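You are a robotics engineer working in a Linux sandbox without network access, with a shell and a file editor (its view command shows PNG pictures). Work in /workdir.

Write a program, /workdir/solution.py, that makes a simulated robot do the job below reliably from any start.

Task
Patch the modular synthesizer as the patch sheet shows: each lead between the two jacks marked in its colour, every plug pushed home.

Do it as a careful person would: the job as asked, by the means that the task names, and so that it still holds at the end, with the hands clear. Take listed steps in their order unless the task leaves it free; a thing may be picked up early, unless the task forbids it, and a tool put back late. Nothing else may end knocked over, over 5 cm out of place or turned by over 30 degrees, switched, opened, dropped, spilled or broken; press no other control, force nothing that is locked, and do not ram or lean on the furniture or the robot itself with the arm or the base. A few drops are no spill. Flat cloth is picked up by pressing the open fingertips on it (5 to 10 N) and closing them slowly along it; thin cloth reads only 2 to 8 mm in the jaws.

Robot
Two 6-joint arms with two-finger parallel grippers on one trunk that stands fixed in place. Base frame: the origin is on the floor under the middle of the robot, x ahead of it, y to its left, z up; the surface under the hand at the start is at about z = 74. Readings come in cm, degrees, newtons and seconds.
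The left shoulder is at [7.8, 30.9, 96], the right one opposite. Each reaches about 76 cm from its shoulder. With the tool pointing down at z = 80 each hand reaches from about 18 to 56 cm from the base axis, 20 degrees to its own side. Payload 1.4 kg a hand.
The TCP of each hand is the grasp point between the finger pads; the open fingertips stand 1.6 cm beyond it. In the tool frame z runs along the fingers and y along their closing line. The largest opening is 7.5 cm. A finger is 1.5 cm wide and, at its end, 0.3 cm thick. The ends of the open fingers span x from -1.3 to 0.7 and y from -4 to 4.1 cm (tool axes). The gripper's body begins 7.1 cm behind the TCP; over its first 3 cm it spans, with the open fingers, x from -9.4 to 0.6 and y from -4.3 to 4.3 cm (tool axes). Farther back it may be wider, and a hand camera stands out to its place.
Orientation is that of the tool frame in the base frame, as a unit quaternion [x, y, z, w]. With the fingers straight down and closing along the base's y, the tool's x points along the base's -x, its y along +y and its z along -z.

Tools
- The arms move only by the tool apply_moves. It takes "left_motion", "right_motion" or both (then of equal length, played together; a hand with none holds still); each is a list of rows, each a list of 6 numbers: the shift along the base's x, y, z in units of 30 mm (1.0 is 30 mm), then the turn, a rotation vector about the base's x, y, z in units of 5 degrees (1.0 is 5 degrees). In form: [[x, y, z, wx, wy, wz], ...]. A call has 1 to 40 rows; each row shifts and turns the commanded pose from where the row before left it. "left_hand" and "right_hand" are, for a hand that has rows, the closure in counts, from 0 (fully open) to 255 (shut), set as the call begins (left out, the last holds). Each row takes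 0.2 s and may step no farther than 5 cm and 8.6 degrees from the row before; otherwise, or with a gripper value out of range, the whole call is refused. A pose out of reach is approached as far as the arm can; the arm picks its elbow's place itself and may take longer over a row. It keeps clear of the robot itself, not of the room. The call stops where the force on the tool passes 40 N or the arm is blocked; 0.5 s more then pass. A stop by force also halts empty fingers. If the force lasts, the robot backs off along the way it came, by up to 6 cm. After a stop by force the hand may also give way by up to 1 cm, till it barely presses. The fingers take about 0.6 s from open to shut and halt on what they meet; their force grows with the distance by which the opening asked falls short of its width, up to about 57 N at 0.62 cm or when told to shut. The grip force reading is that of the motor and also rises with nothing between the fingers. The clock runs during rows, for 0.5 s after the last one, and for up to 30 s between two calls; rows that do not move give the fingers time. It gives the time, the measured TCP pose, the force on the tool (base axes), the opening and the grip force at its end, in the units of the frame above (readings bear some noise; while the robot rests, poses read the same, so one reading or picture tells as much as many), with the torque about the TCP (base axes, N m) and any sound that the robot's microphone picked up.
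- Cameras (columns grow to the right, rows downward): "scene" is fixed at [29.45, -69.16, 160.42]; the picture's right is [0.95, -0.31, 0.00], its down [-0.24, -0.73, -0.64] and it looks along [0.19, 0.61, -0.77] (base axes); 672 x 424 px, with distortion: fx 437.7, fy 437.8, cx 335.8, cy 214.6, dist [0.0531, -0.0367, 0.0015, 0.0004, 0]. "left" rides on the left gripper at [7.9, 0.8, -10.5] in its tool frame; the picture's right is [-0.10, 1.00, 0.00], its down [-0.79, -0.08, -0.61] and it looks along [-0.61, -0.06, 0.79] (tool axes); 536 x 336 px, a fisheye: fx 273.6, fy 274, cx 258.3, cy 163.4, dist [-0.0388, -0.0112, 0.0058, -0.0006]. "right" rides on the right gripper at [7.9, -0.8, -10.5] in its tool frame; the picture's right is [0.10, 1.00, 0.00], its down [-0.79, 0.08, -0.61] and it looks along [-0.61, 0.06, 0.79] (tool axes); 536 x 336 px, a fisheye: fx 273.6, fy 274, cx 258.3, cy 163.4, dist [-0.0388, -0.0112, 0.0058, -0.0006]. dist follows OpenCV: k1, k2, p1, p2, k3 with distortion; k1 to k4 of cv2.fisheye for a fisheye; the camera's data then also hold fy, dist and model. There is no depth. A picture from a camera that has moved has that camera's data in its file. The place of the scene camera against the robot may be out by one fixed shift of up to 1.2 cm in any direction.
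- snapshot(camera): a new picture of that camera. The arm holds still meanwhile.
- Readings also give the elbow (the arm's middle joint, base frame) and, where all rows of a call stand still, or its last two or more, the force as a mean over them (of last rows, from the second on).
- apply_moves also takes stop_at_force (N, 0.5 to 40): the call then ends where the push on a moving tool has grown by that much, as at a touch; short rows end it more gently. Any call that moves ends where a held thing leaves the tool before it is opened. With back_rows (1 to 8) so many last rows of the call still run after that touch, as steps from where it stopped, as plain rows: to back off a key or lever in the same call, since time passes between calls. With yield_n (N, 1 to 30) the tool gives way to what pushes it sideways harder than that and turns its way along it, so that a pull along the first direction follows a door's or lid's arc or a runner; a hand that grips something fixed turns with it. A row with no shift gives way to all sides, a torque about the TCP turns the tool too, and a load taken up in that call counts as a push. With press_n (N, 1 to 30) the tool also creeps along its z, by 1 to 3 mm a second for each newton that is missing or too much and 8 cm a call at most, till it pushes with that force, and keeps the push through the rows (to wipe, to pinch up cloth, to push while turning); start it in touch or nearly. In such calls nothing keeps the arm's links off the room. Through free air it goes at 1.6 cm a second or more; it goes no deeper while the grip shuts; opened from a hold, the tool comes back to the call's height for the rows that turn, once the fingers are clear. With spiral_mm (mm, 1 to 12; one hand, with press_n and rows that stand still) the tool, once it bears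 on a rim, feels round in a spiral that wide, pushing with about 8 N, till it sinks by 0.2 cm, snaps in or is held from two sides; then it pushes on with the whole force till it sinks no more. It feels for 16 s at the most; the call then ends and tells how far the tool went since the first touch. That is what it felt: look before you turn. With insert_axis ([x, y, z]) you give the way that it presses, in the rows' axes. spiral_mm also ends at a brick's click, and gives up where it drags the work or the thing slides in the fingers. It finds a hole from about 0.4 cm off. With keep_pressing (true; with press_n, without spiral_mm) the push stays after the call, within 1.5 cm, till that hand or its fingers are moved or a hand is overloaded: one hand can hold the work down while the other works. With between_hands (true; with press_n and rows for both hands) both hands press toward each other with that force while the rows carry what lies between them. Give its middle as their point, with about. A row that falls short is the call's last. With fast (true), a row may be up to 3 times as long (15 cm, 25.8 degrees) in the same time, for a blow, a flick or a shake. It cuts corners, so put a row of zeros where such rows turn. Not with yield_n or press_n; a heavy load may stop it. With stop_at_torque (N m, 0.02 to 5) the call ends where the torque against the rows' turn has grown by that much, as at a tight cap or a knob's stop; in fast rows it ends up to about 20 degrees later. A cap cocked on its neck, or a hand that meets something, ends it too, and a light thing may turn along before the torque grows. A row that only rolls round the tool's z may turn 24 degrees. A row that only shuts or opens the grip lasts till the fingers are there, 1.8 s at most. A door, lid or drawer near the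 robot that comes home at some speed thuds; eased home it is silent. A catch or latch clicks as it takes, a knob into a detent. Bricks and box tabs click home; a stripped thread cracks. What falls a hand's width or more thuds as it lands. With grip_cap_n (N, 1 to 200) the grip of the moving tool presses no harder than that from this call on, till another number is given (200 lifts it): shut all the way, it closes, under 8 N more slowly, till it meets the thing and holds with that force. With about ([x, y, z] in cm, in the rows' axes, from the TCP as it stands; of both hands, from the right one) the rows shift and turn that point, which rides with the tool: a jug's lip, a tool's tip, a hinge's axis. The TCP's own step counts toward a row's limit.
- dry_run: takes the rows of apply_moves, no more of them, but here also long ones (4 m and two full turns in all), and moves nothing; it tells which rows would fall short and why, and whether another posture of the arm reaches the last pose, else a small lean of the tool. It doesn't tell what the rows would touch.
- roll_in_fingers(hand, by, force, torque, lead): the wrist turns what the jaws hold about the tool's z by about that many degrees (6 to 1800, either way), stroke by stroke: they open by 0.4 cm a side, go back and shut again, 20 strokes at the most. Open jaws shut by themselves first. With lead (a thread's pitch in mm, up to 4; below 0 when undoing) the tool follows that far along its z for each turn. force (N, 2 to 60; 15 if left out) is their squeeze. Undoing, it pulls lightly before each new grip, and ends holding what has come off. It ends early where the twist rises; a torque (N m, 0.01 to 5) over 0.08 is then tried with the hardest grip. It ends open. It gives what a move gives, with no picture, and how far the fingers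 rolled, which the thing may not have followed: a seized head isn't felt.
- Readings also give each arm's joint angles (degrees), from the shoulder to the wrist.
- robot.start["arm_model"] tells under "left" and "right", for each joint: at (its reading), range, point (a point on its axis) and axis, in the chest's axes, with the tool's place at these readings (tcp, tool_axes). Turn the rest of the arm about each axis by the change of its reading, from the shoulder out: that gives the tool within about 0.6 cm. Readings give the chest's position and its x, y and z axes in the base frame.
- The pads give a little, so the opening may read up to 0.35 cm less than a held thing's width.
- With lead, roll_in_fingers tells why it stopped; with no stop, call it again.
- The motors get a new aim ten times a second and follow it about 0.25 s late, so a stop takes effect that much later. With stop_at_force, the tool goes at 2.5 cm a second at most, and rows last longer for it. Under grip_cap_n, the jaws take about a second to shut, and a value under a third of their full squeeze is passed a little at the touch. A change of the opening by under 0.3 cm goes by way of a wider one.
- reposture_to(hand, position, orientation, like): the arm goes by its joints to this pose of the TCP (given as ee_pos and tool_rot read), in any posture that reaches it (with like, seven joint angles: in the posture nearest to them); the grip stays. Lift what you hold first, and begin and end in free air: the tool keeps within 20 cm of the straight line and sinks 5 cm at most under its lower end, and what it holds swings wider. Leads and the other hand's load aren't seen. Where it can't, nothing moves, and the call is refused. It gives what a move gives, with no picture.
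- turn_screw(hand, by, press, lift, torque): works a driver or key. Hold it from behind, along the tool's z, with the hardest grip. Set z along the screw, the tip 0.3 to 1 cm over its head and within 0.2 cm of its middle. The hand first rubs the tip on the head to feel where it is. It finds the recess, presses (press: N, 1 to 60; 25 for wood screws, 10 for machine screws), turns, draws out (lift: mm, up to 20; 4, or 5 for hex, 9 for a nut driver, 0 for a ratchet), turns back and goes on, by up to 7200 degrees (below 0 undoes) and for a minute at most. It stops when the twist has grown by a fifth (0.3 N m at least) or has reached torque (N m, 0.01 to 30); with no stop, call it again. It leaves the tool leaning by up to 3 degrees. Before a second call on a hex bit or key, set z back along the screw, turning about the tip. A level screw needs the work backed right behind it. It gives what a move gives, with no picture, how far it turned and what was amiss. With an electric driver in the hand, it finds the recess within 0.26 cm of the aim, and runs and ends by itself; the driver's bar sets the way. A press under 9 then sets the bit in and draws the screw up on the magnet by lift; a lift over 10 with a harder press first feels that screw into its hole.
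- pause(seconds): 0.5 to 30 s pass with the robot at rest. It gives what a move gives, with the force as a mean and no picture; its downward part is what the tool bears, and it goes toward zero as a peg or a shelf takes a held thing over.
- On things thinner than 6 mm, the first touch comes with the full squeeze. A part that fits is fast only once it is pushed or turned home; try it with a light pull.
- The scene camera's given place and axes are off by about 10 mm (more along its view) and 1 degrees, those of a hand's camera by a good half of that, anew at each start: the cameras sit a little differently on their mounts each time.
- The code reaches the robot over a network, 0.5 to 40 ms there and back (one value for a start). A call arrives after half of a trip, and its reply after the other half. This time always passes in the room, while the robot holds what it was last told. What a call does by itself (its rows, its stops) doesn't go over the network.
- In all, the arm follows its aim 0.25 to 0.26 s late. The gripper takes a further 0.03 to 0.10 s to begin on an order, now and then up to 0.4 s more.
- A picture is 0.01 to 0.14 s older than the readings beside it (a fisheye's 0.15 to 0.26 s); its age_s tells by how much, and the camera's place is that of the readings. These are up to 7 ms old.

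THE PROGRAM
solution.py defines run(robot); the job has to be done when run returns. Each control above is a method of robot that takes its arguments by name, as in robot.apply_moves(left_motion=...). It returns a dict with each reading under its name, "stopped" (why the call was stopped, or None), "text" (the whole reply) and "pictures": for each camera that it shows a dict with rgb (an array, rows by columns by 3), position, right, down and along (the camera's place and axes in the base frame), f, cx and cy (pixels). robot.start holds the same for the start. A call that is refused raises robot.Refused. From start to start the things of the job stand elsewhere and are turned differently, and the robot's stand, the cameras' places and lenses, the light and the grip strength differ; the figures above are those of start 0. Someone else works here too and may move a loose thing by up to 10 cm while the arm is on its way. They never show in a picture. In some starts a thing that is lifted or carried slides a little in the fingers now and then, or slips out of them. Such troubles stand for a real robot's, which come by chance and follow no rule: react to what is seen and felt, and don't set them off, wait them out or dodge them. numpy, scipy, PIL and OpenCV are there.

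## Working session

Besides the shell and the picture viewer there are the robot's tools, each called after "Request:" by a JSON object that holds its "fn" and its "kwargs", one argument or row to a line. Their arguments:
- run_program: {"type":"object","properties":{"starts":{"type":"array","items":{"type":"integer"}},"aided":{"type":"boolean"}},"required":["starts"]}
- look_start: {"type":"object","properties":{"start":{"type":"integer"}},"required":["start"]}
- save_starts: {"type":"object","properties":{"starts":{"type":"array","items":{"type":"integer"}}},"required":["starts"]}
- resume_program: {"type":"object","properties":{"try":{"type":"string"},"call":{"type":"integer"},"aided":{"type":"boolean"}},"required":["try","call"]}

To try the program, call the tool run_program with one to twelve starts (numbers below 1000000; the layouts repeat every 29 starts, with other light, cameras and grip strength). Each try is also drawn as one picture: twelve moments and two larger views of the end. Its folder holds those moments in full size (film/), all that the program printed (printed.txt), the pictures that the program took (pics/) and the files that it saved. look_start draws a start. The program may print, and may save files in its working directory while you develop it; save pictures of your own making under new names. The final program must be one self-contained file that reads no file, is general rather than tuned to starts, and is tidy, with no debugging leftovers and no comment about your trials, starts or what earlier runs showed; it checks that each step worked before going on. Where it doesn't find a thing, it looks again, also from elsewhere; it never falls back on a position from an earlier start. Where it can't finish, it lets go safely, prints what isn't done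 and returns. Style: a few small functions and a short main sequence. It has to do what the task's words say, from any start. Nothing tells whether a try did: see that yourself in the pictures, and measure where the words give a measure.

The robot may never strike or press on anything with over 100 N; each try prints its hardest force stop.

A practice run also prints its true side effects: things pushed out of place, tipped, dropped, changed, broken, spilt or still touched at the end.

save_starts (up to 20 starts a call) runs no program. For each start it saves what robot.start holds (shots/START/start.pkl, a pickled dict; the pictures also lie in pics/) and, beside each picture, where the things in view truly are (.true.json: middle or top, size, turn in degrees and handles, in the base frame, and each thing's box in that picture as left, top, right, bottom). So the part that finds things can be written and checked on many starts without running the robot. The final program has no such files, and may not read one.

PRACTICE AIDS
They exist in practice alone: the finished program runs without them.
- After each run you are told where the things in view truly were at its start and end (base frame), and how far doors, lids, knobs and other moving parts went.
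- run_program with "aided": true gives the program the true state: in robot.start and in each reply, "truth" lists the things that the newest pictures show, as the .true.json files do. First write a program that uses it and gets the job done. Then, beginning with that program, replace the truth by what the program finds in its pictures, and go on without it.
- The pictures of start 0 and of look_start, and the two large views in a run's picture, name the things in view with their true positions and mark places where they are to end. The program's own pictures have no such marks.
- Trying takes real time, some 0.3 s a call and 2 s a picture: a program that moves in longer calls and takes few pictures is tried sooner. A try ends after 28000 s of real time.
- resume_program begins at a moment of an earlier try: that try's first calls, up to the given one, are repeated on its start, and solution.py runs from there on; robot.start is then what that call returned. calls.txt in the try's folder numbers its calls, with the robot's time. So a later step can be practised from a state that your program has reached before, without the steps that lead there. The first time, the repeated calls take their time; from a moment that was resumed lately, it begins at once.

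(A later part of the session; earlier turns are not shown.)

```bash
cd /workdir && cat src/5_bench.py src/6_fetch.py
```

```text
# ---------------------------------------------------------------- the bench

def hand_points(opening):
    """Points on the hull of the hand and its camera (tool axes)."""
    corners = [(0.7, 1.6), (-0.4, 1.6), (-1.8, 0), (-4, -2.2), (-6, -3.7), (-9.4, -4.5), (-9.4, -18), (0.7, -18), (0.7, -7), (0.7, 1.6)]
    x, z = np.vstack([np.linspace(start, end, 8) for start, end in zip(corners, corners[1:])]).T
    y = np.where(z < -4.4, 4.3, opening / 2 + np.interp(z, [-4, -2, 0, 1.6], [1.97, 1.1, 0.52, 0.3]))
    camera = list(product((7, 10), (-2.5, 2.5), (-13, -10)))
    return np.vstack([np.c_[x, side * y, z] for side in (-1, -0.5, 0, 0.5, 1)] + [camera])


class Bench:
    """The two arms and the synthesizer between them. Only one arm is over the table's middle at a time."""

    def __init__(self, robot):
        self.left, self.right = self.arms = Arm(robot, "left"), Arm(robot, "right")
        self.busy, self.panel, self.level = self.right, None, None
        self.places, self.plugged = {}, {}

    def park(self, arm):
        arm.move(tool_at((25, 52 * arm.outward, 100), 5, 25 * arm.outward), pace=4.5)

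    def take(self, arm):
        if arm is not self.busy:
            self.park(self.busy)
        self.busy = arm
        return arm

    def set_panel(self, seen, tcp):
        """Fix where the panel stands, from how it looks from a hand whose place is read better than its tilt."""
        level = seen @ inv(board_at((0, 0, 0), PANEL_SLOPE, 0))
        turned = turn(0, 0, heading(level[:, 0]))
        x, y, _ = tcp - apply(turned @ inv(level), tcp)
        self.level = shift(x, y, 0) @ turned
        self.panel = self.level @ board_at((0, 0, PANEL_HEIGHT), PANEL_SLOPE, 0)
        dbg("panel", self.panel[:3, 3], heading(self.level[:, 0]), panel=self.panel)  #DBG

    def locate(self, arm, view, search):
        """Correct an arm and its view by the panel. The view's panel is where that then seems to be, or None."""
        count, seen, doubt = (0, None, None) if self.panel is None else PANEL.fit(view, self.panel, 3 if search else 1.5)
        if search and count < 18:
            count, seen, doubt = PANEL.search(view)
        dbg("  marks", count)  #DBG
        view.panel = None
        if count < (18 if search else 10):
            return view
        if self.panel is None:
            self.set_panel(seen, arm.pose[:3, 3])
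        hand = inv(seen) @ arm.pose
        _, slope = linearise(lambda change: difference(inv(nudge(change)) @ hand, hand), np.zeros(6))
        if not arm.correct(self.panel @ hand, slope @ doubt @ slope.T):
            if not search or count < 24:
                return view
            self.set_panel(seen, arm.pose[:3, 3])
        view.pose, view.panel = arm.pose @ arm.mount, arm.pose @ inv(hand)
        return view

    def look(self, arm, search=False):
        return self.locate(arm, View(arm.snapshot(), arm.pose @ arm.mount), search)

    def look_at(self, ahead, aside):
        """Look down at a place on the table, given from the middle of the panel's lower row, with a hand that can."""
        for pitch, arm in product((10, 15, 20, 25, 30), (self.busy, *self.arms)):
            pose = tool_at(apply(self.level, (ahead - 23 * np.tan(np.radians(pitch + 18)), aside, 99)), pitch)
            if arm.reaches(pose):
                self.take(arm).move(pose, opening=7.5)
                return self.look(arm, search=True)
        return None

    def clearance(self, tool, opening, plugs=True):
        """How far the hand is from the robot's own base plate, the case, its knobs and (if asked) the plugs in its panel."""
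        points = apply(tool, hand_points(opening))
        (x, y, z), ahead = apply(inv(self.panel), points).T, apply(inv(self.level), points)[:, 0]
        boxes = [(points[:, 0] - 16.5, points[:, 2] - 87),
                 (np.abs(x) - CASE_HALF_WIDTH, z - 0.3, -3 - ahead, ahead - 18),
                 (np.abs(x) - 16, z - 1.6, -z, np.abs(y - 11.9) - 1.3),
                 (np.abs(x) - 17, z - 5, -z, np.abs(y - 2.3) - 3.3)]
        return min(np.max(box, axis=0).min() for box in boxes[:3 + plugs])

    def aside(self, pose):
        """How far to the left of the panel's middle something is."""
        return apply(inv(self.level), pose[:3, 3])[1]


def survey(bench, arm):
    """Find the camera's true place on a hand, and the panel from there."""
    middle = 12 if bench.panel is None else bench.panel[1, 3]
    for x, aside, pitch in ((28, 0, 10), (22, 14, 5), (33, 4, 15), (20, 6, 5), (30, 26, 10), (26, 36, 10)):
        y = arm.outward * (max(arm.outward * middle, -2) + aside)
        bench.take(arm).move(tool_at((x, y, 99), pitch), opening=7.5)
        arm.pictures.append(arm.snapshot())
        mount = fit_mount(arm.pictures, arm.mount)
        if mount is not None:
            arm.mount = mount
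            if bench.locate(arm, View(arm.pictures[-1], arm.pose @ mount), search=True).panel is not None:
                return
    raise Trouble(f"the {arm.side} hand does not find the panel")


def read_patch(bench):
    """Read the sheet that stands behind the synthesizer."""
    arm = bench.take(bench.left)
    for ahead, aside, pitch in ((7, 3, 48), (5, 10, 52), (10, 14, 55), (8, -6, 55), (3, 20, 42), (12, 6, 42)):
        pose = tool_at(apply(bench.level, (ahead, aside, 107)), pitch)
        if arm.reaches(pose):
            arm.move(pose)
            patch = read_sheet(View(arm.snapshot(), arm.pose @ arm.mount))
            if patch:
                return patch
    raise Trouble("the patch sheet cannot be read")


def find_leads(bench):
    """Note where the plugs of each colour lie on the mats beside the synthesizer."""
    views = [bench.look_at(9, 32 * side) for side in (-1, 1)]
    for view in views: dbg("lookout", "all", bench.busy.side, 0, v=view)  #DBG
    for colour in HUES:
        spots = [spot for view in views if view for spot in spot_plugs(view, colour, bench.panel) if spot[0] > 0.8]
        if spots:
            bench.places[colour] = pair_of(bench, spots)
    dbg("places", {colour: [apply(inv(bench.level), plug[:3, 3])[:2].round().tolist() for plug in plugs] for colour, plugs in bench.places.items()})  #DBG


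def pair_of(bench, spots):
    """The best of some spotted plugs, with any nearly as good beside it. The inner one comes first."""
    top, best = max(spots, key=lambda spot: spot[0])
    return sorted((plug for score, plug in spots if score > top - 0.1 and distance(plug, best) < 6), key=lambda plug: abs(bench.aside(plug)))


# ---------------------------------------------------------------- fetching a plug

def grasp_pose(pitch):
    """The tool on a lying plug, with the fingertips just on the ground beside it."""
    reach = 1.6 * np.cos(np.radians(pitch)) + 0.7 * np.sin(np.radians(abs(pitch)))
    return tool_at(((42 - pitch) / 40, 0, reach - RADIUS - 0.1), pitch)


PICK_PITCH, PICK_OPENING, LOOSE, CAGE = 48, 3.2, 2.4, 1.9
CARRY_GRASP, PUSH_GRASP = shift(0, 0, 0.2) @ grasp_pose(PICK_PITCH), shift(0.7, 0, 0.1) @ grasp_pose(66)
ROLLS = sorted(range(-20, 21, 5), key=abs)


def approach(pitch, roll, yaw=0):
    """The poses by which the hand comes down on a lying plug (plug axes): two to look from, and two to land by."""
    about = shift(BARREL / 2, 0, 0) @ turn(roll, 0, 0) @ turn(0, 0, yaw) @ shift(-BARREL / 2, 0, 0)
    grasp = shift(0, 0, abs(roll) / 60) @ grasp_pose(pitch)
    looks = tool_at((-pitch / 8, 0, 10), 0.63 * pitch), tool_at((-pitch / 24, 0, 5.5), 0.83 * pitch)
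    return [about @ pose for pose in (*looks, shift(0, 0, 1.8) @ grasp, grasp)]


def lying(plug):
    return shift(*plug[:3, 3]) @ turn(0, 0, heading(plug[:, 0]))


def socket(panel, jack, roll):
    """The frame at the mouth of a jack, its x pointing in."""
    return panel @ shift(*JACKS[jack]) @ turn(0, 0, 90) @ turn(0, 90, 0) @ turn(roll, 0, 0)


def seated(mouth, depth, lean=0):
    """The pose of a plug whose tip is so deep in a jack."""
    return mouth @ shift(depth, 0, 0) @ turn(0, -lean, 0) @ shift(-TIP, 0, 0)


def find_plug(bench, colour, tried):
    """Look for a loose plug of a colour, first where its lead lay. Gives the view and the plug's rough pose."""
    places, found = bench.places.get(colour, []), []
    side = np.sign(bench.aside(places[0])) if places else 1
    for ahead, aside in ((9, 32), (0, 24), (-6, 0), (8, 46), (-10, 20), (0, -26), (12, -36)):
        view = bench.look_at(ahead, aside * side)
        spots = [(score + 0.08 * any(distance(plug, place) < 12 for place in places), plug)
                 for score, plug in (spot_plugs(view, colour, bench.panel) if view else [])
                 if sum(distance(plug, place) < 2.5 for place in tried) < 3]
        dbg("lookout", colour, bench.busy.side, len(spots), v=view)  #DBG
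        if any(score > 0.92 for score, _ in spots):
            found = [(1, view, pair_of(bench, spots)[0])]
            break
        found += [(score, view, plug) for score, plug in spots if score > 0.7]
    if not found:
        return None, None
    _, view, plug = max(found, key=lambda spot: spot[0])
    share, fitted, _ = fit_plug(view, colour, plug, spread(0.7, 0.7, 0.05, 0.5, 0.5, 8), 0.5)
    return view, lying(fitted) if share > 0.6 else plug


def can_pick(bench, arm, plug, poses):
    return (all(bench.clearance(plug @ pose, PICK_OPENING) > 0.3 for pose in poses)
            and arm.reaches(plug @ poses[-1], plug @ poses[0]))


def roll_at(bench, arm, jack):
    """The least roll about a jack's axis with which an arm can put a plug in; None if there is none."""
    steps = ((1, grasp_pose(PICK_PITCH - 2)), (-7, grasp_pose(PICK_PITCH - 2)), (3, PUSH_GRASP))
    return next((roll for roll in range(0, -61 * arm.outward, -5 * arm.outward)
                 if arm.reaches(*(seated(socket(bench.panel, jack, roll), depth) @ grasp for depth, grasp in steps))), None)


def plan(bench, plug, routes):
    """The route (arm, jack, roll) that suits a plug as it lies, and the roll to pick it up with; or None."""
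    picks = {arm: next((roll for roll in ROLLS if can_pick(bench, arm, plug, approach(PICK_PITCH, roll))), None)
             for arm in {arm for arm, _, _ in routes}}
    options = [(abs(roll) + 2 * abs(picks[arm]) + 8 * distance(plug, socket(bench.panel, jack, 0)) + 4 * (arm is not bench.busy),
                (arm, jack, roll), picks[arm]) for arm, jack, roll in routes if picks[arm] is not None]
    dbg("plan", apply(inv(bench.level), plug[:3, 3]), heading(plug[:, 0]), [(round(cost), arm.side, int(jack), roll, pick) for cost, (arm, jack, roll), pick in options])  #DBG
    return min(options, key=lambda option: option[0])[1:] if options else None


def pick(bench, arm, colour, plug, poses):
    """Come down on a plug by sight and grasp it."""
    arm.move(shift(0, 0, 9) @ plug @ poses[0], plug @ poses[0], opening=PICK_OPENING)
    doubt = spread(1.5, 1.5, 0.6, 0.5, 3, 8)
    for reach, onward, touch in ((2, poses[1:2], None), (1, poses[2:], 0.5)):
        view = bench.look(arm)
        share, plug, doubt = fit_plug(view, colour, plug, doubt + spread(0.15, 0.15, 0.15, 0.3, 0.5, 0.5), reach)
        dbg("plug", share, plug[:3, 3], difference(plug, lying(plug))[3:], heading(plug[:, 0]), v=view, plug=plug, tool=arm.pose, colour=colour)  #DBG
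        if share < 0.55:
            raise Trouble(f"the {colour} plug is not where it was")
        arm.move(*(lying(plug) @ pose for pose in onward), pace=2, touch=touch)
    grasp_plug(arm, colour, lying(plug) @ poses[-1])


def grasp_plug(arm, colour, tool):
    """Narrow the fingers about a plug, settle them on the ground, and shut them."""
    arm.move(shift(0, 0, -0.3) @ tool, opening=CAGE, touch=0.5)
    arm.picked_at = arm.pose
    arm.grip(0)
    if not arm.holds_plug():
        raise Trouble(f"the fingers missed the {colour} plug")


def lay_down(arm, tool):
    """Carry the held plug to a pose of the tool on the ground, and let it go between the fingers."""
    height = max(arm.pose[2, 3], tool[2, 3] + min(2 + distance(tool, arm.pose) / 2, 14))
    arm.move(at_height(arm.pose, height), at_height(tool, height), shift(0, 0, 1.5) @ tool, tool, pace=2, touch=0.5)
    arm.grip(CAGE)


def free_spots(bench, view, colour, plug):
    """Places on a plug's mat to lay it, best first: near it, and clear of the other leads."""
    others = np.max([view.tint(other) for other in HUES if other != colour], axis=0)
    footprint = np.mgrid[-6:7:0.5, -2.5:2.6:0.5, :1].reshape(3, -1).T
    side = bench.aside(bench.places.get(colour, [plug])[0])
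    spots = [shift(*place[:3, 3]) @ frame(bench.level[:3, :3]) @ shift(-back, 0, 0) for places in bench.places.values()
             for place in places for back in (1, 4, 8) if bench.aside(place) * side > 0]
    return sorted(spots, key=lambda spot: distance(spot, plug) + 200 * sample(others, view.project(apply(spot, footprint))).mean())


def lay_better(bench, view, colour, plug, routes):
    """Take an awkward plug from above and lay it so that it can be fetched. Gives its route if it is then in the hand."""
    goals = ((spot, plan(bench, spot, routes)) for spot in free_spots(bench, view, colour, plug))
    spot, (route, pick_roll) = next((goal for goal in goals if goal[1]), (None, (None, None)))
    if spot is None:
        raise Trouble(f"there is no place to fetch the {colour} plug from")
    grasps = [(arm, approach(pitch, roll, yaw)) for arm in sorted(bench.arms, key=lambda arm: arm is not route[0])
              for yaw, roll, pitch in product((0, 180), (0, 10, -10, 20, -20, 30, -30), (20, 0, -15))]
    for twist, (arm, poses) in product((0, 35, -35, 70, -70), grasps):
        goal = spot @ turn(0, 0, twist)
        if can_pick(bench, arm, plug, poses) and can_pick(bench, arm, goal, poses[-1:]):
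            break
    else:
        raise Trouble(f"no hand gets at the {colour} plug")
    dbg("relay", arm.side, twist, spot[:3, 3], heading(spot[:, 0]), "grasp", rotation_vector(poses[-1] @ inv(tool_at((0, 0, 0), 0))))  #DBG
    pick(bench, bench.take(arm), colour, plug, poses)
    lay_down(arm, goal @ poses[-1])
    if arm is not route[0] or twist:
        back_off(bench, arm)
        return None
    dbg("laid", v=bench.look(arm), tool=arm.pose)  #DBG
    tool = spot @ shift(0.5, 0, 0) @ approach(PICK_PITCH, pick_roll)[-1]
    arm.move(*straight(goal @ poses[-1], tool, 4), pace=1, touch=1)
    dbg("caged", v=bench.look(arm), tool=arm.pose)  #DBG
    grasp_plug(arm, colour, tool)
    return route


def fetch(bench, view, colour, plug, routes):
    """Get a plug into a hand that can put it in a jack. Gives its route, or None if it has only been moved."""
    choice = plan(bench, plug, routes)
    if choice is None:
        return lay_better(bench, view, colour, plug, routes)
    route, pick_roll = choice
    pick(bench, bench.take(route[0]), colour, plug, approach(PICK_PITCH, pick_roll))
    return route


def back_off(bench, arm):
    """Draw a hand back into free air, and steady its aim there."""
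    away = shift(*6 * bench.panel[:3, 2]) @ arm.pose
    arm.move(away, at_height(away, max(away[2, 3], 95)), pace=2, touch=2.5)
    arm.renew_aim()
```

```bash
cd /workdir && cat src/7_job.py src/dbg.py build.py summ.py
```

```text
# ---------------------------------------------------------------- plugging in

def watch_plug(bench, arm, colour, jack, roll, held):
    """See how the plug sits in the hand and where the jack's mouth is; what is hidden is taken to be as it was."""
    if not arm.holds_plug():
        raise Trouble(f"the {colour} plug has slipped out")
    view = bench.look(arm)
    share, plug, _ = fit_plug(view, colour, arm.pose @ inv(CARRY_GRASP), spread(0.5, 0.05, 0.3, 0.5, 8, 0.7), 0.6, range(-16, 17, 4),
                              lambda points: behind_fingers(view, points, arm.pose, arm.width))
    held, mouth = inv(arm.pose) @ plug if share > 0.6 else held, socket(bench.panel if view.panel is None else view.panel, jack, roll)
    grasp = inv(plug) @ arm.pose  #DBG
    dbg("held", share, view.panel is not None, arm.width, grasp[:3, 3], np.degrees(np.arcsin(grasp[0, [2, 1]])), "tip", apply(inv(mouth) @ arm.pose @ held, (TIP, 0, 0)), v=view, tool=arm.pose, plug=plug, colour=colour, width=arm.width)  #DBG
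    return held, mouth


def tip_in(mouth, arm, held):
    """How deep the held plug's tip is in a jack, and how far off its axis."""
    depth, *off = apply(inv(mouth) @ arm.pose @ held, (TIP, 0, 0))
    return depth, norm(off)


def feel_for_hole(arm, mouth, held):
    """Lean the tip lightly on the jack's rim and stir it, ever harder, until it sinks."""
    goal = arm.solve(shift(*apply(mouth, (0.8, 0, 0)) - apply(arm.pose @ held, (TIP, 0, 0))) @ arm.pose)
    for force in np.arange(2, 5.6, 0.5):
        stir = [mouth[:3, :3] @ (4, force * np.cos(angle), force * np.sin(angle)) for angle in np.arange(8) * np.pi / 4]
        arm.aim_at(*(goal + arm.bias + arm.spring(goal, mouth[:3, 3], push) for push in stir), pace=4)
        dbg("stir", force, apply(inv(mouth) @ arm.pose @ held, (TIP, 0, 0)))  #DBG
        if tip_in(mouth, arm, held)[0] > 0.75:
            return


def insert(bench, colour, arm, jack, roll):
    """Carry the plug over and guide its tip into the jack as far as it goes lightly. Gives the jack's mouth and the depth."""
    held, mouth, lifted = inv(CARRY_GRASP), socket(bench.panel, jack, roll), shift(0, 0, 5) @ arm.pose
    arm.move(lifted, shift(-4, 0, 0) @ at_height(lifted, 94) @ turn(0, 10, 0),
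             *(seated(mouth, depth) @ CARRY_GRASP for depth in (-8, -5)), pace=2.5)
    held, mouth = watch_plug(bench, arm, colour, jack, roll, held)
    for _ in range(3):
        lean = next((lean for lean in range(0, 13, 2) if bench.clearance(seated(mouth, 1.4, lean) @ inv(held), LOOSE, False) > 0.3), None)
        dbg("try", lean)  #DBG
        if lean is None:
            raise Trouble(f"the {colour} plug sits badly in the hand")
        arm.move(seated(mouth, -1, lean) @ inv(held), pace=1.5)
        held, mouth = watch_plug(bench, arm, colour, jack, roll, held)
        arm.trim(apply(held, (TIP, 0, 0)), mouth)
        for aim in (1.8, 2.5):
            arm.move(shift(*(aim - tip_in(mouth, arm, held)[0]) * mouth[:3, 0]) @ arm.pose, touch=0.8)
            held, mouth = watch_plug(bench, arm, colour, jack, roll, held)
            if tip_in(mouth, arm, held)[0] < aim - 0.35:
                break
        if tip_in(mouth, arm, held)[0] < 0.7:
            feel_for_hole(arm, mouth, held)
            held, mouth = watch_plug(bench, arm, colour, jack, roll, held)
        depth, off = tip_in(mouth, arm, held)
        if depth > 0.55 and off < 0.35:
            return mouth, np.clip(depth, 1.1, 2)
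        arm.move(shift(*(-3.5 - depth) * mouth[:3, 0]) @ arm.pose, touch=1.5)
        held, mouth = watch_plug(bench, arm, colour, jack, roll, held)
    raise Trouble(f"the {colour} plug does not find its jack")


def push(bench, arm, colour, mouth, depth):
    """Take a plug that stands in its jack more from behind, so that the hand clears the knobs, and push it."""
    arm.move(seated(mouth, depth) @ PUSH_GRASP, pace=1.5)
    view = bench.look(arm)  #DBG
    dbg("regrip", difference(arm.pose @ inv(PUSH_GRASP), seated(mouth, depth)), "variant", len(bench.plugged) % 2, v=view, tool=arm.pose, colour=colour)  #DBG
    arm.grip(0)
    if not arm.holds_plug():
        raise Trouble(f"the {colour} plug did not stay in its jack")
    start, inward = arm.pose, mouth[:3, 0]
    for force in (12, 16, 20, 24, 28):
        gone = (arm.pose - start)[:3, 3] @ inward
        base = shift(*gone * inward) @ start if len(bench.plugged) % 2 else arm.pose
        arm.press(shift(*0.6 * inward) @ base, mouth[:3, 3], force * inward)
        dbg("push", force, arm.snapped, difference(arm.pose @ inv(PUSH_GRASP), seated(mouth, depth)), arm.force, arm.width)  #DBG
        if arm.snapped:
            return


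def release(arm):
    arm.aim_at(arm.joints, pace=3)
    arm.grip(LOOSE)


def push_home(bench, arm, colour, mouth, depth):
    """Push a plug, with a fresh grip each time, until it is heard to snap in. Gives whether it did."""
    arm.picked_at = None
    release(arm)
    for _ in range(4):
        if arm.snapped:
            break
        try:
            push(bench, arm, colour, mouth, depth)
            release(arm)
        except Stopped:
            arm.grip(LOOSE)
            back_off(bench, arm)
        depth = 1.9
    plug = arm.pose @ inv(PUSH_GRASP)
    arm.move(plug @ shift(-2, 0, 2) @ PUSH_GRASP, seated(mouth, -10) @ shift(0, 0, 4) @ PUSH_GRASP, pace=2.5)
    return arm.snapped


# ---------------------------------------------------------------- the job

def recover(bench):
    """After a step has failed, lay back any plug that is in the hand, and draw the hand away."""
    arm = bench.busy
    if arm.holds_plug() and arm.picked_at is not None:
        with suppress(Trouble, arm.robot.Refused):
            back_off(bench, arm)
            lay_down(arm, shift(0, 0, 0.3) @ arm.picked_at)
    arm.picked_at = None
    for _ in range(3):
        with suppress(Trouble, arm.robot.Refused):
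            arm.grip(PICK_OPENING)
            back_off(bench, arm)
            return


def patch_lead(bench, colour, jacks):
    """Plug in both ends of a lead. Whenever a step fails, begin again from what is seen."""
    routes = [(arm, jack, roll_at(bench, arm, jack)) for arm in bench.arms for jack in jacks]
    tried = []
    for _ in range(8):
        routes = [(arm, jack, roll) for arm, jack, roll in routes if roll is not None and jack not in bench.plugged]
        if not routes:
            return
        try:
            view, plug = find_plug(bench, colour, tried)
            if plug is None:
                dbg("TROUBLE not seen", colour)  #DBG
                return
            tried.append(plug)
            route = fetch(bench, view, colour, plug, routes)
            if route:
                arm, jack, _ = route
                arm.snapped = False
                bench.plugged[jack] = push_home(bench, arm, colour, *insert(bench, colour, *route))
                dbg("HOME" if bench.plugged[jack] else "TROUBLE no snap", colour, jack)  #DBG
        except Trouble as trouble:
            print(trouble)
            dbg("TROUBLE", trouble)  #DBG
            recover(bench)


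def run(robot):
    bench = Bench(robot)
    survey(bench, bench.left)
    patch = read_patch(bench)
    dbg("patch", patch)  #DBG
    survey(bench, bench.right)
    find_leads(bench)
    inner = {colour: abs(bench.aside(places[0])) for colour, places in bench.places.items()}
    for colour in sorted(patch, key=lambda colour: (JACKS[patch[colour], 1].min(), inner.get(colour, 99))):
        patch_lead(bench, colour, patch[colour])
    for ahead, aside in ((6, 14), (6, 0), (6, -14), (14, 8), (14, -8)): dbg("final", v=bench.look_at(ahead, aside))  #DBG
    bench.park(bench.busy)
    print(sum(bench.plugged.values()), "plugs are home")


# ---- development logging and replay
import pickle as _pk, time as _tm, glob as _gl, os as _os, traceback as _tb
_LOG = []; _OUT = [None]; _N = [0]; _REC = []
REPLAY = eval(_os.environ.get('REPLAY', 'None'))
def dbg(*a, **keep):
    f = lambda x: np.array2string(np.asarray(x), precision=2, suppress_small=True, max_line_width=200) if isinstance(x, np.ndarray) else ('%.2f' % x if isinstance(x, (float, np.floating)) else str(x))
    print('[%d]' % _N[0], *map(f, a), file=_OUT[0], flush=True)
    if keep:
        _LOG.append((a[0], _N[0], {k: (dict(pose=v.pose, call=v.pic.get('call', 0), cam=v.pic.get('cam')) if isinstance(v, View) else v) for k, v in keep.items()}))
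_vi = View.__init__
def _vinit(self, picture, *a, **k):
    _vi(self, picture, *a, **k); self.pic = picture
View.__init__ = _vinit
def _slim(r):
    return {**r, 'pictures': {c: {**p, 'rgb': cv2.imencode('.png', np.asarray(p['rgb'], np.uint8))[1]} for c, p in r['pictures'].items()}}
def _full(r):
    return {**r, 'pictures': {c: {**p, 'rgb': cv2.imdecode(p['rgb'], 1)} for c, p in r['pictures'].items()}}
def load_run(d):
    return _pk.load(open(d + '/log.pkl', 'rb')), _pk.load(open(d + '/rec.pkl', 'rb'))
def view_of(rec, v):
    return View(_full(rec[v['call']][2])['pictures'][v['cam']], v['pose'])
class EndOfReplay(BaseException): pass
class _Rec:
    def __init__(s, r):
        s._r = r; s._old = _pk.load(open(REPLAY[0] + '/rec.pkl', 'rb'))[:REPLAY[1] + 1] if REPLAY else []
        s.start = _full(s._old[0][2]) if REPLAY else r.start; s.Refused = r.Refused if r else ValueError
        for c, p in s.start['pictures'].items(): p.update(call=0, cam=c)
        _REC.append(('start', {}, _slim(s.start))); s._warned = False
    def __getattr__(s, k):
        def call(**kw):
            _N[0] += 1
            if _N[0] < len(s._old):
                ok, okw, r = s._old[_N[0]]; r = _full(r)
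                same = ok == k and okw.keys() == kw.keys() and all(np.shape(okw[x]) == np.shape(kw[x]) and (okw[x] == kw[x] or np.allclose(okw[x], kw[x], atol=.02)) for x in kw)
                if not same and not s._warned: dbg('  !! REPLAY DIVERGES', k, ok); s._warned = True
                if ok != k: raise EndOfReplay()
            elif s._r is None: raise EndOfReplay()
            else: r = getattr(s._r, k)(**kw)
            for c, p in r['pictures'].items(): p.update(call=_N[0], cam=c)
            _REC.append((k, kw, _slim(r)))
            extra = [l for l in r['text'].split('\n') if not l.startswith(('left_', 'right_', 'clock', 'chest', 'left joints', 'right joints', 'taken', 'stops so far'))]
            if extra or r.get('stopped'): dbg('  !!', k, r.get('stopped'), extra)
            if r.get('truth'): _LOG.append(('truth', _N[0], r['truth']))
            return r
        return call
if 'run' in globals():
    _run = run
    def run(robot):
        _OUT[0] = open('dbg.txt', 'w'); t = _tm.time()
        try: _run(_Rec(robot))
        finally:
            print('real time %.0f s, cpu %.0f s' % (_tm.time() - t, _tm.process_time())); _pk.dump(_LOG, open('log.pkl', 'wb')); _pk.dump(_REC, open('rec.pkl', 'wb'))
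"""build.py [dev|final|extra.py] [run_dir call]"""
import glob,sys
src=''.join(open(f).read() for f in sorted(glob.glob('/workdir/src/[0-9]*.py')))
mode=sys.argv[1] if len(sys.argv)>1 else 'dev'
dbg=open('/workdir/src/dbg.py').read()
open('/workdir/core.py','w').write(src+dbg)
if len(sys.argv)>2: dbg=dbg.replace("REPLAY = eval(_os.environ.get('REPLAY', 'None'))","REPLAY = ('/workdir/%s', %s)"%(sys.argv[2],sys.argv[3]))
if mode=='final': open('/workdir/solution.py','w').write(''.join(l for l in src.splitlines(True) if not l.rstrip().endswith('#DBG')).rstrip()+'\n')
elif mode=='dev': open('/workdir/solution.py','w').write(src+dbg)
else: open('/workdir/solution.py','w').write(src+open(mode).read()+dbg)
"""summ.py dirs: one line per plug"""
import sys,re
for d in sys.argv[1:]:
    print(d); cur=[]
    for l in open(d+'/dbg.txt'):
        m=re.match(r'\[(\d+)\] +(\S+) ?(.*)',l)
        if not m: continue
        n,k,r=m.groups(); v=[float(x) for x in re.findall(r'-?\d+\.?\d*',r)]
        if k=='plan' and not r.rstrip().endswith('[]'):
            o=min(eval(r[r.index('[('):])); cur.append('[%s] (%.0f,%.0f,h%.0f) %s r%d p%d'%(n,v[0],v[1],v[3],o[1][0].upper(),o[3],o[4])); first=True
        elif k=='relay': cur.append('RELAY '+' '.join(r.split()[:2]))
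        elif k=='plug' and v[0]<.75: cur.append('share%.2f'%v[0])
        elif k=='held':
            if first: cur.append('a%.1f z%.1f p%.0f'%(v[2],v[4],v[5])); first=False
            if v[0]<.62: cur.append('s%.1f'%v[0])
            if 'False' in r: cur.append('NOPANEL')
            if v[-3]>-.4: cur.append('d%.1f'%v[-3])
        elif k=='try': cur.append('T'+r.strip())
        elif k=='stir': cur.append('~')
        elif k=='regrip': cur.append('|')
        elif k=='push' and 'True' in r: cur.append('%dN'%v[0])
        elif k=='!!' and 'heard: snap' not in r: cur.append('!!'+r[:110])
        elif k=='twist': cur.append('twist')
        elif k in('HOME','TROUBLE','CHECK'): print('  ',k if k!='HOME' else '',r.strip(),' '.join(cur).replace('~ ','~')); cur=[]
```

```bash
cd /workdir && cat t33.py t34.py x6.py ev.py t31.py tools.py show.py; ls runs; df -h . | tail -1
```

```text
from ev import *
import core
core.dbg=lambda *a,**k:None
def fit2(view, colour, expected, doubt, reach, size=1.):
    image, tint = view.rgb - 0.7 * view.rgb.mean(2, keepdims=True), view.tint(colour, slack=4)
    plug, score = centre_plug(view, tint, expected, reach)
    for reach in (4, 3, 2, 1.5):
        points, along = barrel_outline(view, plug)
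        pixels = view.project(apply(plug, points))
        normals = normals_of(view.project(apply(plug, points + 0.01 * along)) - pixels)
        normals *= np.sign(((pixels - pixels.mean(0)) * normals).sum())
        edges, contrast = find_edges(image, pixels, normals, reach, tint)
        boot = view.project(apply(plug, np.linspace((-0.3, 0, 0), (BOOT - 0.5, 0, 0), 12)))
        sz = view.focal[0] / norm(plug[:3, 3] - view.eye)
        free = (points[:, 0] > 0) | (norm(pixels[:, None] - boot, axis=2).min(1) > 0.45 * sz)
        length = ramp(norm(view.project(apply(plug, points + along)) - pixels, axis=1), 0, 2) * free
        weight = ramp(contrast, 2, 8) * np.sqrt(length) * 4 / reach
        def gaps(pose):
            g=view.gaps(apply(pose, points), edges, normals); return g-(1-size)*np.average(g,weights=weight**2+1e-6)
        plug, covariance = adjust(plug, lambda pose: weight * gaps(pose), expected, doubt)
    good = (contrast > 5) & (np.abs(gaps(plug)) < 1.2)
    return length[good].sum() / (length.sum() + 1) * (score > 0.2), plug, covariance
C=[c for c in load(sys.argv[1]) if c['held'] and c['direct']]
for c in C:
    h=c['held'][0]; c['along']=(inv(h['plug'])@h['tool'])[0,3]-((apply(inv(h['plug']),h['true'])[0]-2.7) if h['true'] is not None else .1)
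    sp=[p for s,p in spot_plugs(c['look'],c['colour'],c['panel'])]
    p=min(sp,key=lambda p:distance(p,c['est'][0])); s,f,_=fit_plug(c['look'],c['colour'],p,spread(.7,.7,.05,.5,.5,8),.5); c['p0']=lying(f) if s>.6 else p
C=[c for c in C if distance(c['p0'],c['est'][0])<3 and c['along']>-.6]
def score(name,f):
    R=[f(c) for c in C]; E=np.array([(inv(lying(p))@c['grip'])[0,3]-c['along'] for c,(p,s) in zip(C,R)]); Z=np.array([c['grip'][2,3]-p[2,3] for c,(p,s) in zip(C,R)])
    print(name,'along err mean %.2f sd %.2f min %.1f max %.1f'%(E.mean(),E.std(),E.min(),E.max()),'| z %.2f sd %.2f'%(Z.mean(),Z.std()),'minshare %.2f'%min(s for p,s in R),flush=True)
score('look',lambda c:(c['p0'],1))
def run(c,size,d0,pn):
    p,d=c['p0'],spread(*d0,.5,3,8); S=[]
    for v,reach in zip(c['views'],(2,1)): s,p,d=fit2(v,c['colour'],p,d+spread(pn,pn,pn,.3,.5,.5),reach,size); S.append(s)
    return p,min(S)
for size,d0,pn in ((1,(1.5,1.5,.6),.15),(.3,(1.5,1.5,.6),.15),(.1,(1.5,1.5,.3),.1),(.2,(.5,1,.3),.1),(.1,(.5,1,.3),.1),(.1,(.3,1,.4),.1),(0,(.4,1,.4),.1),(0,(.4,1,.4),.05),(0.2,(.4,1,.4),.05)):
    score((size,d0,pn),lambda c:run(c,size,d0,pn))
from ev import *
import core
core.dbg=lambda *a,**k:None
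def fit3(view, colour, expected, doubt, reach, guesses, hidden):
    image, tint = view.rgb - 0.7 * view.rgb.mean(2, keepdims=True), view.tint(colour, slack=4)
    G = [centre_plug(view, tint, expected @ g, reach) for g,_ in guesses]
    plug, score = G[np.argmax([score - c for (_, score), (_,c) in zip(G, guesses)])]
    for reach in (4, 3, 2, 1.5):
        points, along = barrel_outline(view, plug)
        pixels = view.project(apply(plug, points))
        normals = normals_of(view.project(apply(plug, points + 0.01 * along)) - pixels)
        normals *= np.sign(((pixels - pixels.mean(0)) * normals).sum())
        edges, contrast = find_edges(image, pixels, normals, reach, tint)
        boot = view.project(apply(plug, np.linspace((-0.3, 0, 0), (BOOT - 0.5, 0, 0), 12)))
        size = view.focal[0] / norm(plug[:3, 3] - view.eye)
        free = (points[:, 0] > 0) | (norm(pixels[:, None] - boot, axis=2).min(1) > 0.45 * size)
        length = ramp(norm(view.project(apply(plug, points + along)) - pixels, axis=1), 0, 2) * free * (1 - hidden(apply(plug, points)))
        weight = ramp(contrast, 2, 8) * np.sqrt(length) * 4 / reach
        plug, covariance = adjust(plug, lambda pose: weight * view.gaps(apply(pose, points), edges, normals), expected, doubt)
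    good = (contrast > 5) & (np.abs(view.gaps(apply(plug, points), edges, normals)) < 1.2)
    view.fit = (view.project(apply(plug, points)), edges, weight, view.gaps(apply(plug, points), edges, normals), score)
    return length[good].sum() / (length.sum() + 1) * (score > 0.2), plug, covariance, score
H=[(c,h) for c in load(sys.argv[1]) for h in c['held'] if h['true'] is not None]
def test(name,f):
    R=[f(c,h) for c,h in H]; E=np.array([apply(inv(r[1]),h['true'])-(2.7,0,0) for (c,h),r in zip(H,R)]); S=np.array([r[0] for r in R]); ok=S>.6
    print(name,len(H),'ok',ok.sum(),'along med %.2f sd %.2f'%(np.median(E[ok,0]),E[ok,0].std()),'lat sd',E[ok,1:].std(0).round(2),'bad:',[(c['run'][-2:],h['n'],round(e[0],1),round(s,2)) for (c,h),e,s in zip(H,E.tolist(),S.tolist()) if abs(e[0]-.1)>.45 or s<=.6],flush=True)
hid=lambda h:(lambda p: behind_fingers(h['view'],p,h['tool'],h['width']))
G0=shift(.4,0,0)@CARRY_GRASP
T=[(turn(0,t,0),.005*abs(t)) for t in range(-16,17,4)]
if __name__=='__main__':
  test('now',lambda c,h:fit3(h['view'],c['colour'],h['tool']@inv(CARRY_GRASP),spread(.5,.05,.3,.5,8,.7),.6,T,hid(h)))
  test('wide',lambda c,h:fit3(h['view'],c['colour'],h['tool']@inv(G0),spread(1,.08,.3,.5,8,1),.6,T,hid(h)))
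  test('multi',lambda c,h:fit3(h['view'],c['colour'],h['tool']@inv(G0),spread(1,.08,.3,.5,8,1),.6,[(shift(-a,0,0)@turn(0,t,0),.005*abs(t)) for t in range(-16,17,4) for a in(-.7,0,.7,1.4,2.1)],hid(h)))
  test('best of',lambda c,h:max((fit3(h['view'],c['colour'],h['tool']@inv(shift(a,0,0)@G0),spread(.7,.08,.3,.5,8,1),.6,T,hid(h)) for a in (0,.9,1.8)),key=lambda r:r[0]))

def run(robot):
    bench = Bench(robot)
    survey(bench, bench.left)
    patch = read_patch(bench)
    survey(bench, bench.right)
    find_leads(bench)
    patch_lead(bench, "yellow", patch["yellow"])
    arm = bench.left
    for rnd in range(2):
      for jack, sign in ((4, -1), (2, 1)):
        pose = lambda roll, back=np.eye(4): seated(socket(bench.panel, jack, roll), 3.1) @ back @ PUSH_GRASP
        a, b = -22 * sign, 23 * sign
        dbg("X reach", [r for r in range(-60, 61, 15) if arm.reaches(pose(r))])
        arm.move(pose(a, shift(-7, 0, 4)), pose(a, shift(-3, 0, 2.5)), pace=2.5, opening=LOOSE)
        dbg("X view", v=bench.look(arm))
        for k in range(2 - rnd):
            arm.move(*([pose(0)] if k else []), pose(a), pace=1.5)
            dbg("X view", v=bench.look(arm))
            arm.grip(0)
            arm.move(pose(0), pose(b), pace=1.5, touch=1.5)
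            dbg("X twisted", arm.width, difference(arm.pose @ inv(PUSH_GRASP), seated(socket(bench.panel, jack, b), 3.1)), arm.force, v=bench.look(arm))
            release(arm)
        arm.move(pose(b, shift(-2, 0, 2)), pose(b, shift(-10, 0, 4)), pace=2.5)
      bench.park(arm)
      robot.snapshot(camera="scene")
"""collect picks and held views with their truth -> tmp/ev_<run>.pkl"""
from t31 import *
import pickle,os
def collect(d):
    log,rec=load_run(d); poses={}
    for n,b,a,P in paths(d): poses[n]=P[-1]
    truth={l[1]:l[2] for l in log if l[0]=='truth'}
    def plugs(n,c): return [np.array(t['centre']) for t in truth.get(n,[]) if t['name']==c+' plug']
    lines=open(d+'/dbg.txt').read().split('\n')
    homes=[(int(l[1:l.index(']')]),l.split()[2],int(l.split()[3])) for l in lines if '] HOME' in l]
    # true panel from the seated plugs
    A,B=[],[]
    for n,c,j in homes:
        want=apply(b.panel,JACKS[j]+(0,0,.9)); P=[p for m in range(n-3,n+1) for p in plugs(m,c) if norm(p-want)<2.2]
        if P: A.append(want); B.append(P[-1])
    A,B=np.array(A),np.array(B); a0,b0=A.mean(0),B.mean(0); u,v=(A-a0)[:,:2],(B-b0)[:,:2]
    th=np.degrees(np.arctan2((u[:,0]*v[:,1]-u[:,1]*v[:,0]).sum(),(u*v).sum())); T=shift(*a0)@turn(0,0,-th)@shift(*-b0)   # true -> believed
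    out=[]; cur=None; look=None
    for l in log:
        if l[0]=='lookout': look=l
        if l[0]=='plug':
            if cur is None or cur['held'] or len(cur['views'])==2:
                cur=dict(run=d,n=l[1],colour=l[2]['colour'],look=view_of(rec,look[2]['v']),views=[],held=[],panel=b.panel,T=T,est=[]); out.append(cur)
            cur['views'].append(view_of(rec,l[2]['v'])); cur['est'].append(l[2]['plug'])
            if len(cur['views'])==2:
                cur['grip']=poses.get(l[1]+3); P=[apply(T,p) for p in plugs(l[1],cur['colour']) if p[2]<78]
                cur['true']=min(P,key=lambda p:norm(p-apply(l[2]['plug'],(2.7,0,0)))) if P else None
                cur['direct']=any(m[0]=='held' and m[1]==l[1]+5 for m in log)
        if l[0]=='held':
            k=l[2]; P=[apply(T,p) for p in plugs(l[1],k['colour'])]; P=[p for p in P if norm(p-apply(k['plug'],(2.7,0,0)))<2.8]
            cur['held'].append(dict(n=l[1],view=view_of(rec,k['v']),tool=k['tool'],plug=k['plug'],width=k['width'],true=min(P,key=lambda p:norm(p-apply(k['plug'],(2.7,0,0)))) if P else None))
    for c in out:
        for v in [c['look']]+c['views']+[h['view'] for h in c['held']]: v.rgb=v.rgb.astype(np.uint8); v.pic=None
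    return out
def load(pattern):
    import glob
    for d in sorted(glob.glob(pattern)):
        f='tmp/ev_%s.pkl'%os.path.basename(d)
        if not os.path.exists(f): pickle.dump(collect(d),open(f,'wb'))
        for c in pickle.load(open(f,'rb')):
            for v in [c['look']]+c['views']+[h['view'] for h in c['held']]: v.rgb=v.rgb.astype(np.float32)
            yield c
if __name__=='__main__':
    for c in load(sys.argv[1]):
        if not c['held'] or not c['direct']: continue
        h=c['held'][0]; e=lambda p,t: apply(inv(p),t)-(2.7,0,0) if t is not None else np.full(3,np.nan)
        errs=[e(h['plug'],h['true'])[0] for h in c['held']]
        along=(inv(h['plug'])@h['tool'])[0,3]-errs[0]
        g=(inv(c['est'][1])@c['grip'])[0,3]
        print(c['run'][-2:],c['n'],c['colour'][:3],'true-est',e(lying(c['est'][1]),c['true']).round(1),'z %.2f'%c['est'][1][2,3],'gripz %.2f'%c['grip'][2,3],'land %.1f'%g,'true along %.1f'%along,'inhand err',np.round(errs,1))
"""clearance of the hand along the commanded paths of a run"""
from core import *
import sys,re
def paths(d):
    log,rec=load_run(d); start=_full(rec[0][2]) if False else None
    import core
    class R: start=core._full(rec[0][2])
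    b=Bench(R); b.panel=[l[2]['panel'] for l in log if l[0]=='panel'][0]; b.level=b.panel@inv(board_at((0,0,80),35,0))
    errs={}
    for line in open(d+'/dbg.txt'):
        m=re.match(r'\[(\d+)\]\s+errors (\w+) \[(.*?)\]',line)
        if m: errs[int(m[1])]=(m[2],np.array(m[3].split(),float))
    A={'left':b.left,'right':b.right}
    for n,(k,kw,r) in enumerate(rec):
        if k=='apply_moves':
            side='left' if 'left_motion' in kw else 'right'; a=A[side]
            p=a.chain(a.joints)[0]; E=a.pose@inv(p); P=[a.pose]
            for row in np.array(kw[side+'_motion']):
                p=frame(turn(*row[3:]*5)[:3,:3]@p[:3,:3],p[:3,3]+row[:3]*3); P.append(p)
            e0=inv(a.chain(a.joints)[0])@a.pose; a.read(r); e1=inv(P[-1])@a.pose
            N=len(P)-1
            yield n,b,a,[P[0]]+[q@nudge(difference(e0,np.eye(4))*(1-i/N)+difference(e1,np.eye(4))*i/N) for i,q in enumerate(P[1:],1)]
        elif k=='reposture_to': A[kw['hand']].read(r)
        if n in errs: A[errs[n][0]].errors=errs[n][1]
if __name__=='__main__':
  for d in sys.argv[1:]:
    print(d)
    for n,b,a,P in paths(d):
        kn=[]
        for t in P:
            p=apply(inv(b.panel)@t,hand_points(a.width))
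            kn.append([np.max([np.hypot(p[:,0]-k[0],p[:,1]-k[1])-0.9,p[:,2]-1.6],axis=0).min() for k in KNOBS])
        kn=np.array(kn); c=np.array([b.clearance(t,a.width,False) for t in P])
        if kn.min()<0.6 or c.min()<0.3: print(n,a.side,len(P),'knob %.1f #%d at row %d'%(kn.min(),kn.min(0).argmin(),kn.min(1).argmin()),'all %.1f at %d'%(c.min(),c.argmin()))
import cv2, numpy as np, sys, glob
def mont(files, out, cols=2, scale=1.0, crop=None):
    ims=[cv2.imread(f) if isinstance(f,str) else f for f in files]
    if crop: ims=[i[crop[1]:crop[3],crop[0]:crop[2]] for i in ims]
    ims=[cv2.resize(i,None,fx=scale,fy=scale,interpolation=cv2.INTER_CUBIC if scale>1 else cv2.INTER_AREA) if scale!=1 else i for i in ims]
    h=max(i.shape[0] for i in ims); w=max(i.shape[1] for i in ims)
    rows=-(-len(ims)//cols); M=np.zeros((rows*h,cols*w,3),np.uint8)
    for k,i in enumerate(ims):
        i=i.copy()
        if isinstance(files[k],str): cv2.putText(i,files[k].split('/')[-1][:-4],(3,14),0,0.5,(0,255,255),1)
        M[k//cols*h:k//cols*h+i.shape[0],k%cols*w:k%cols*w+i.shape[1]]=i
    cv2.imwrite(out,M)
def fitpic(view, half=40, k=5, flip=False):
    px,ed,w,mis=view.fit[:4]; c=px.mean(0).round().astype(int)
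    im=np.pad(view.rgb[:,:,::-1].astype(np.uint8),((400,400),(400,400),(0,0)))[c[1]+400-half:c[1]+400+half,c[0]+400-half:c[0]+400+half]
    im=cv2.resize(im,None,fx=k,fy=k,interpolation=cv2.INTER_CUBIC)
    f=lambda p: tuple(((p-c+half+.5)*k-.5).round().astype(int).tolist())
    for p,e,ww in zip(px,ed,w):
        cv2.circle(im,f(p),1,(255,255,255),-1)
        if ww>.3: cv2.circle(im,f(e),2,(255,255,0),1)
    return im
def shots(d, calls, out='tmp/m.png', cols=3, scale=1.0, crop=None, rec=None):
    """montage of the snapshots of a run by call number (a range takes all snapshots in it)"""
    import pickle
    rec=rec or pickle.load(open(d+'/rec.pkl','rb')); ims=[]
    for n in calls:
        if rec[n][0]!='snapshot': continue
        im=cv2.imdecode(list(rec[n][2]['pictures'].values())[0]['rgb'],1)[:,:,::-1].copy()
        if crop: im=im[crop[1]:crop[3],crop[0]:crop[2]].copy()
        im=cv2.resize(im,None,fx=scale,fy=scale,interpolation=cv2.INTER_CUBIC if scale>1 else cv2.INTER_AREA)
        cv2.putText(im,str(n),(3,14),0,0.5,(255,255,0),1); ims.append(im)
    mont(ims,out,cols)
"""show.py dir from to [colour] [exclude regex]"""
import pickle,sys,re
d=sys.argv[1]; a,b=int(sys.argv[2]),int(sys.argv[3]); name=sys.argv[4] if len(sys.argv)>4 else None; ex=sys.argv[5] if len(sys.argv)>5 else 'XXX'
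T={}
try:
    for l in pickle.load(open(d+'/log.pkl','rb')):
        if l[0]=='truth' and name: T[l[1]]=[(*t['centre'],round(t['yaw']+90),t['tilt']) for t in l[2] if t['name']==name+' plug']
except Exception as e: print(e)
last=None
for line in open(d+'/dbg.txt'):
    n=int(line[1:line.index(']')]) if line[0]=='[' else -1
    if not a<=n<=b or "None ['stops so far" in line: continue
    if ' dq ' in line: line=line[:line.index(' dq ')]+line[line.index(' F '):]
    if not re.search(ex,line): print(re.sub(r'\s+',' ',line.rstrip()).replace('[ ','[')[:200])
    if n in T and T[n]!=last: print('    TRUE',T[n]); last=T[n]
003_start0
004_start0
005_start0
006_start0
007_start0
007_start1
007_start10
007_start13
007_start2
007_start3
008_start0
009_start0
009_start1
009_start10
010_start0
011_start0
012_start0
013_start0
014_start0
015_start0
015_start1
015_start3
016_start0
016_start1
017_start0
017_start1
017_start2
017_start3
017_start4
017_start5
018_start2
019_start29
019_start30
019_start32
019_start33
019_start34
019_start39
020_start10
020_start4
020_start5
021_start29
021_start30
021_start32
021_start33
022_start32
/dev/vda        252G  2.3G   79G   3% /
```

```bash
cd /workdir && python3 summ.py runs/021_start*; ls runs/021_start29 runs/021_start29/film | head -40
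```

```text
runs/021_start29
    yellow 2 [15] (6,23,h0) L r0 p-10 a0.6 z1.1 p49 T2 d1.0 | 20N
    yellow 4 [45] (5,27,h-3) L r-5 p0 RELAY left 0 a1.5 z1.0 p49 T6 d0.9 | | 16N
    purple 6 [90] (9,-41,h3) R r0 p0 a1.1 z0.9 p49 T4 d1.0 | 24N
    purple 5 [120] (0,-37,h-49) R r0 p0 a-0.6 z0.9 p52 T0 s0.6 s0.5 d1.2 | 16N
    blue 13 [147] (7,-24,h3) R r5 p0 a1.2 z0.9 p50 T0 d0.0 ~~~~~d0.9 | 20N
    blue 9 [183] (-1,-24,h-3) L r-5 p-5 RELAY right 0 [196] (0,-23,h-34) R r35 p20 a1.1 z1.3 p48 T6 d1.0 | 16N
    red 8 [227] (5,32,h1) L r0 p0 a0.5 z0.9 p49 T0 d-0.0 ~~~d1.0 | 20N
    red 10 [262] (-2,29,h38) L r-5 p0 a0.6 z1.0 p48 T0 d1.1 | 16N
    orange 15 [290] (8,-32,h2) R r0 p0 a1.1 z0.9 p50 T0 d1.1 | 20N
    orange 14 [320] (5,-32,h-36) R r0 p0 a1.2 z0.9 p49 T0 d1.0 | 20N
    green 11 [352] (4,40,h1) L r-15 p0 a0.4 z0.9 p49 T0 d1.1 | 16N
    green 12 [380] (2,28,h52) L r-15 p0 a1.0 z1.0 p49 T0 d1.1 | 20N
runs/021_start30
    yellow 2 [15] (6,23,h-2) L r0 p-5 a0.5 z1.0 p49 T0 d1.1 | 20N
    yellow 4 [43] (5,26,h25) L r0 p0 a0.3 z1.0 p50 T0 d1.0 | 20N
    purple 6 [75] (10,-41,h-0) R r10 p0 a0.9 z0.9 p49 T4 d0.0 ~d0.9 | | 16N
    purple 5 [116] (4,-37,h-41) L r0 p0 a0.7 z1.0 p48 T4 d0.9 | 28N
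    blue 13 [149] (10,-24,h-0) L r-10 p0 a1.6 z1.0 p50 T2 d-0.1 d0.8 | 24N
    blue 9 [181] (5,-24,h-26) L r-35 p20 a1.3 z1.4 p50 T0 d1.0 | 20N
    red 8 [209] (6,32,h-2) L r-50 p0 a0.5 z1.0 p49 T0 d1.0 | 20N
    red 10 [238] (-1,27,h40) L r-15 p0 a0.8 z1.1 p48 T0 d0.9 | 16N
    orange 15 [264] (10,-32,h-1) R r15 p0 a1.1 z0.9 p50 T0 d0.9 | 20N
    orange 14 [292] (-0,-28,h-37) L r-15 p0 a1.2 z1.0 p48 T4 d-0.2 ~~~~~~~~d0.8 | 20N
    green 11 [332] (7,40,h-2) L r-5 p0 a0.8 z1.0 p49 T0 d1.0 | 16N
    green 12 [359] (1,29,h58) L r-10 p0 a0.3 z1.3 p47 T0 d2.0 d2.8 | 24N
runs/021_start32
    yellow 2 [15] (6,23,h0) L r0 p-5 a0.5 z1.0 p49 T0 d1.2 | 20N
    yellow 4 [41] (8,28,h30) L r0 p0 a0.5 z0.9 p50 T0 d1.2 | 20N
    purple 6 [71] (4,-42,h10) R r10 p0 a1.1 z0.9 p49 T4 d1.0 | 16N
    purple 5 [96] (-3,-38,h-50) L r0 p0 a0.8 z0.9 p50 T2 d0.2 ~d0.9 | 24N
    blue 13 [129] (3,-25,h12) L r0 p0 a1.1 z0.9 p49 T0 d1.1 | 20N
    blue 9 [158] (3,-26,h-33) L r0 p5 a1.3 z1.0 p50 T0 d1.1 | 20N
    red 8 [190] (7,32,h-0) L r0 p0 a0.3 z0.9 p49 T0 d0.9 | 20N
    red 10 [217] (8,36,h38) L r0 p0 a0.2 z0.9 p49 T0 d1.0 | 20N
    orange 15 [246] (4,-33,h9) L r0 p0 a1.2 z0.9 p50 T0 d1.0 | 20N
    orange 14 [275] (-2,-30,h-39) L r0 p0 a1.1 z0.9 p49 T0 d1.0 | 16N
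    green 11 [305] (8,40,h-0) L r0 p0 a0.6 z0.9 p49 T0 d1.1 | 16N
    green 12 [331] (6,28,h6) L r0 p0 RELAY left 0 a0.7 z1.1 p49 T0 s0.6 d1.9 d2.2 T0 d1.7 s0.5 d2.2 | 20N
runs/021_start33
    yellow 2 [15] (7,23,h1) L r0 p-10 a0.5 z1.1 p50 T0 d1.0 | 20N
    yellow 4 [44] (3,25,h27) L r0 p-10 a0.5 z1.2 p49 T2 d-0.1 ~~~~~~~~d0.9 | 20N
    purple 6 [82] (11,-41,h1) R r0 p0 a1.1 z1.0 p49 T4 d0.9 | 24N
    purple 5 [113] (5,-37,h-33) R r15 p0 a0.3 z1.3 p50 T0 d0.9 | 16N
    blue 13 [142] (10,-24,h1) R r20 p0 a0.6 z1.1 p47 T4 d0.3 ~~~~~~~d1.1 | | 16N
    blue 9 [185] (3,-24,h1) L r0 p0 RELAY right 0 [198] (3,-24,h1) L r0 p0 RELAY right 0 [211] (3,-24,h1) L r0 p0 RELAY right 0 [226] (1,-24,h-28) L r0 p15 a0.9 z1.2 p48 T0 d1.0 | 20N
    red 8 [256] (7,31,h1) L r0 p0 a0.2 z1.0 p48 T0 d1.2 | 20N
    red 10 [285] (8,36,h31) L r0 p0 a-0.1 z0.9 p48 T0 d1.1 | 20N
    orange 15 [312] (11,-32,h1) R r10 p0 a0.5 z1.2 p46 T0 d1.8 d1.7 | | 16N
    orange 14 [355] (-2,-27,h-38) L r-10 p0 a0.8 z0.9 p49 T0 d1.0 | 20N
    green 11 [383] (6,40,h-0) L r0 p0 a0.6 z0.9 p49 T0 d1.0 | 20N
    green 12 [409] (0,28,h58) L r0 p-5 share0.60 a0.3 z1.0 p51 s0.6 T0 s0.6 d0.1 ~d0.8 | | 16N
runs/021_start29:
calls.txt
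dbg.txt
film
film.png
log.pkl
pics
printed.txt
rec.pkl
solution.py

runs/021_start29/film:
00_0s.png
01_28s.png
02_67s.png
03_89s.png
04_118s.png
05_150s.png
06_219s.png
07_275s.png
08_348s.png
09_432s.png
10_600s.png
11_702s.png
```

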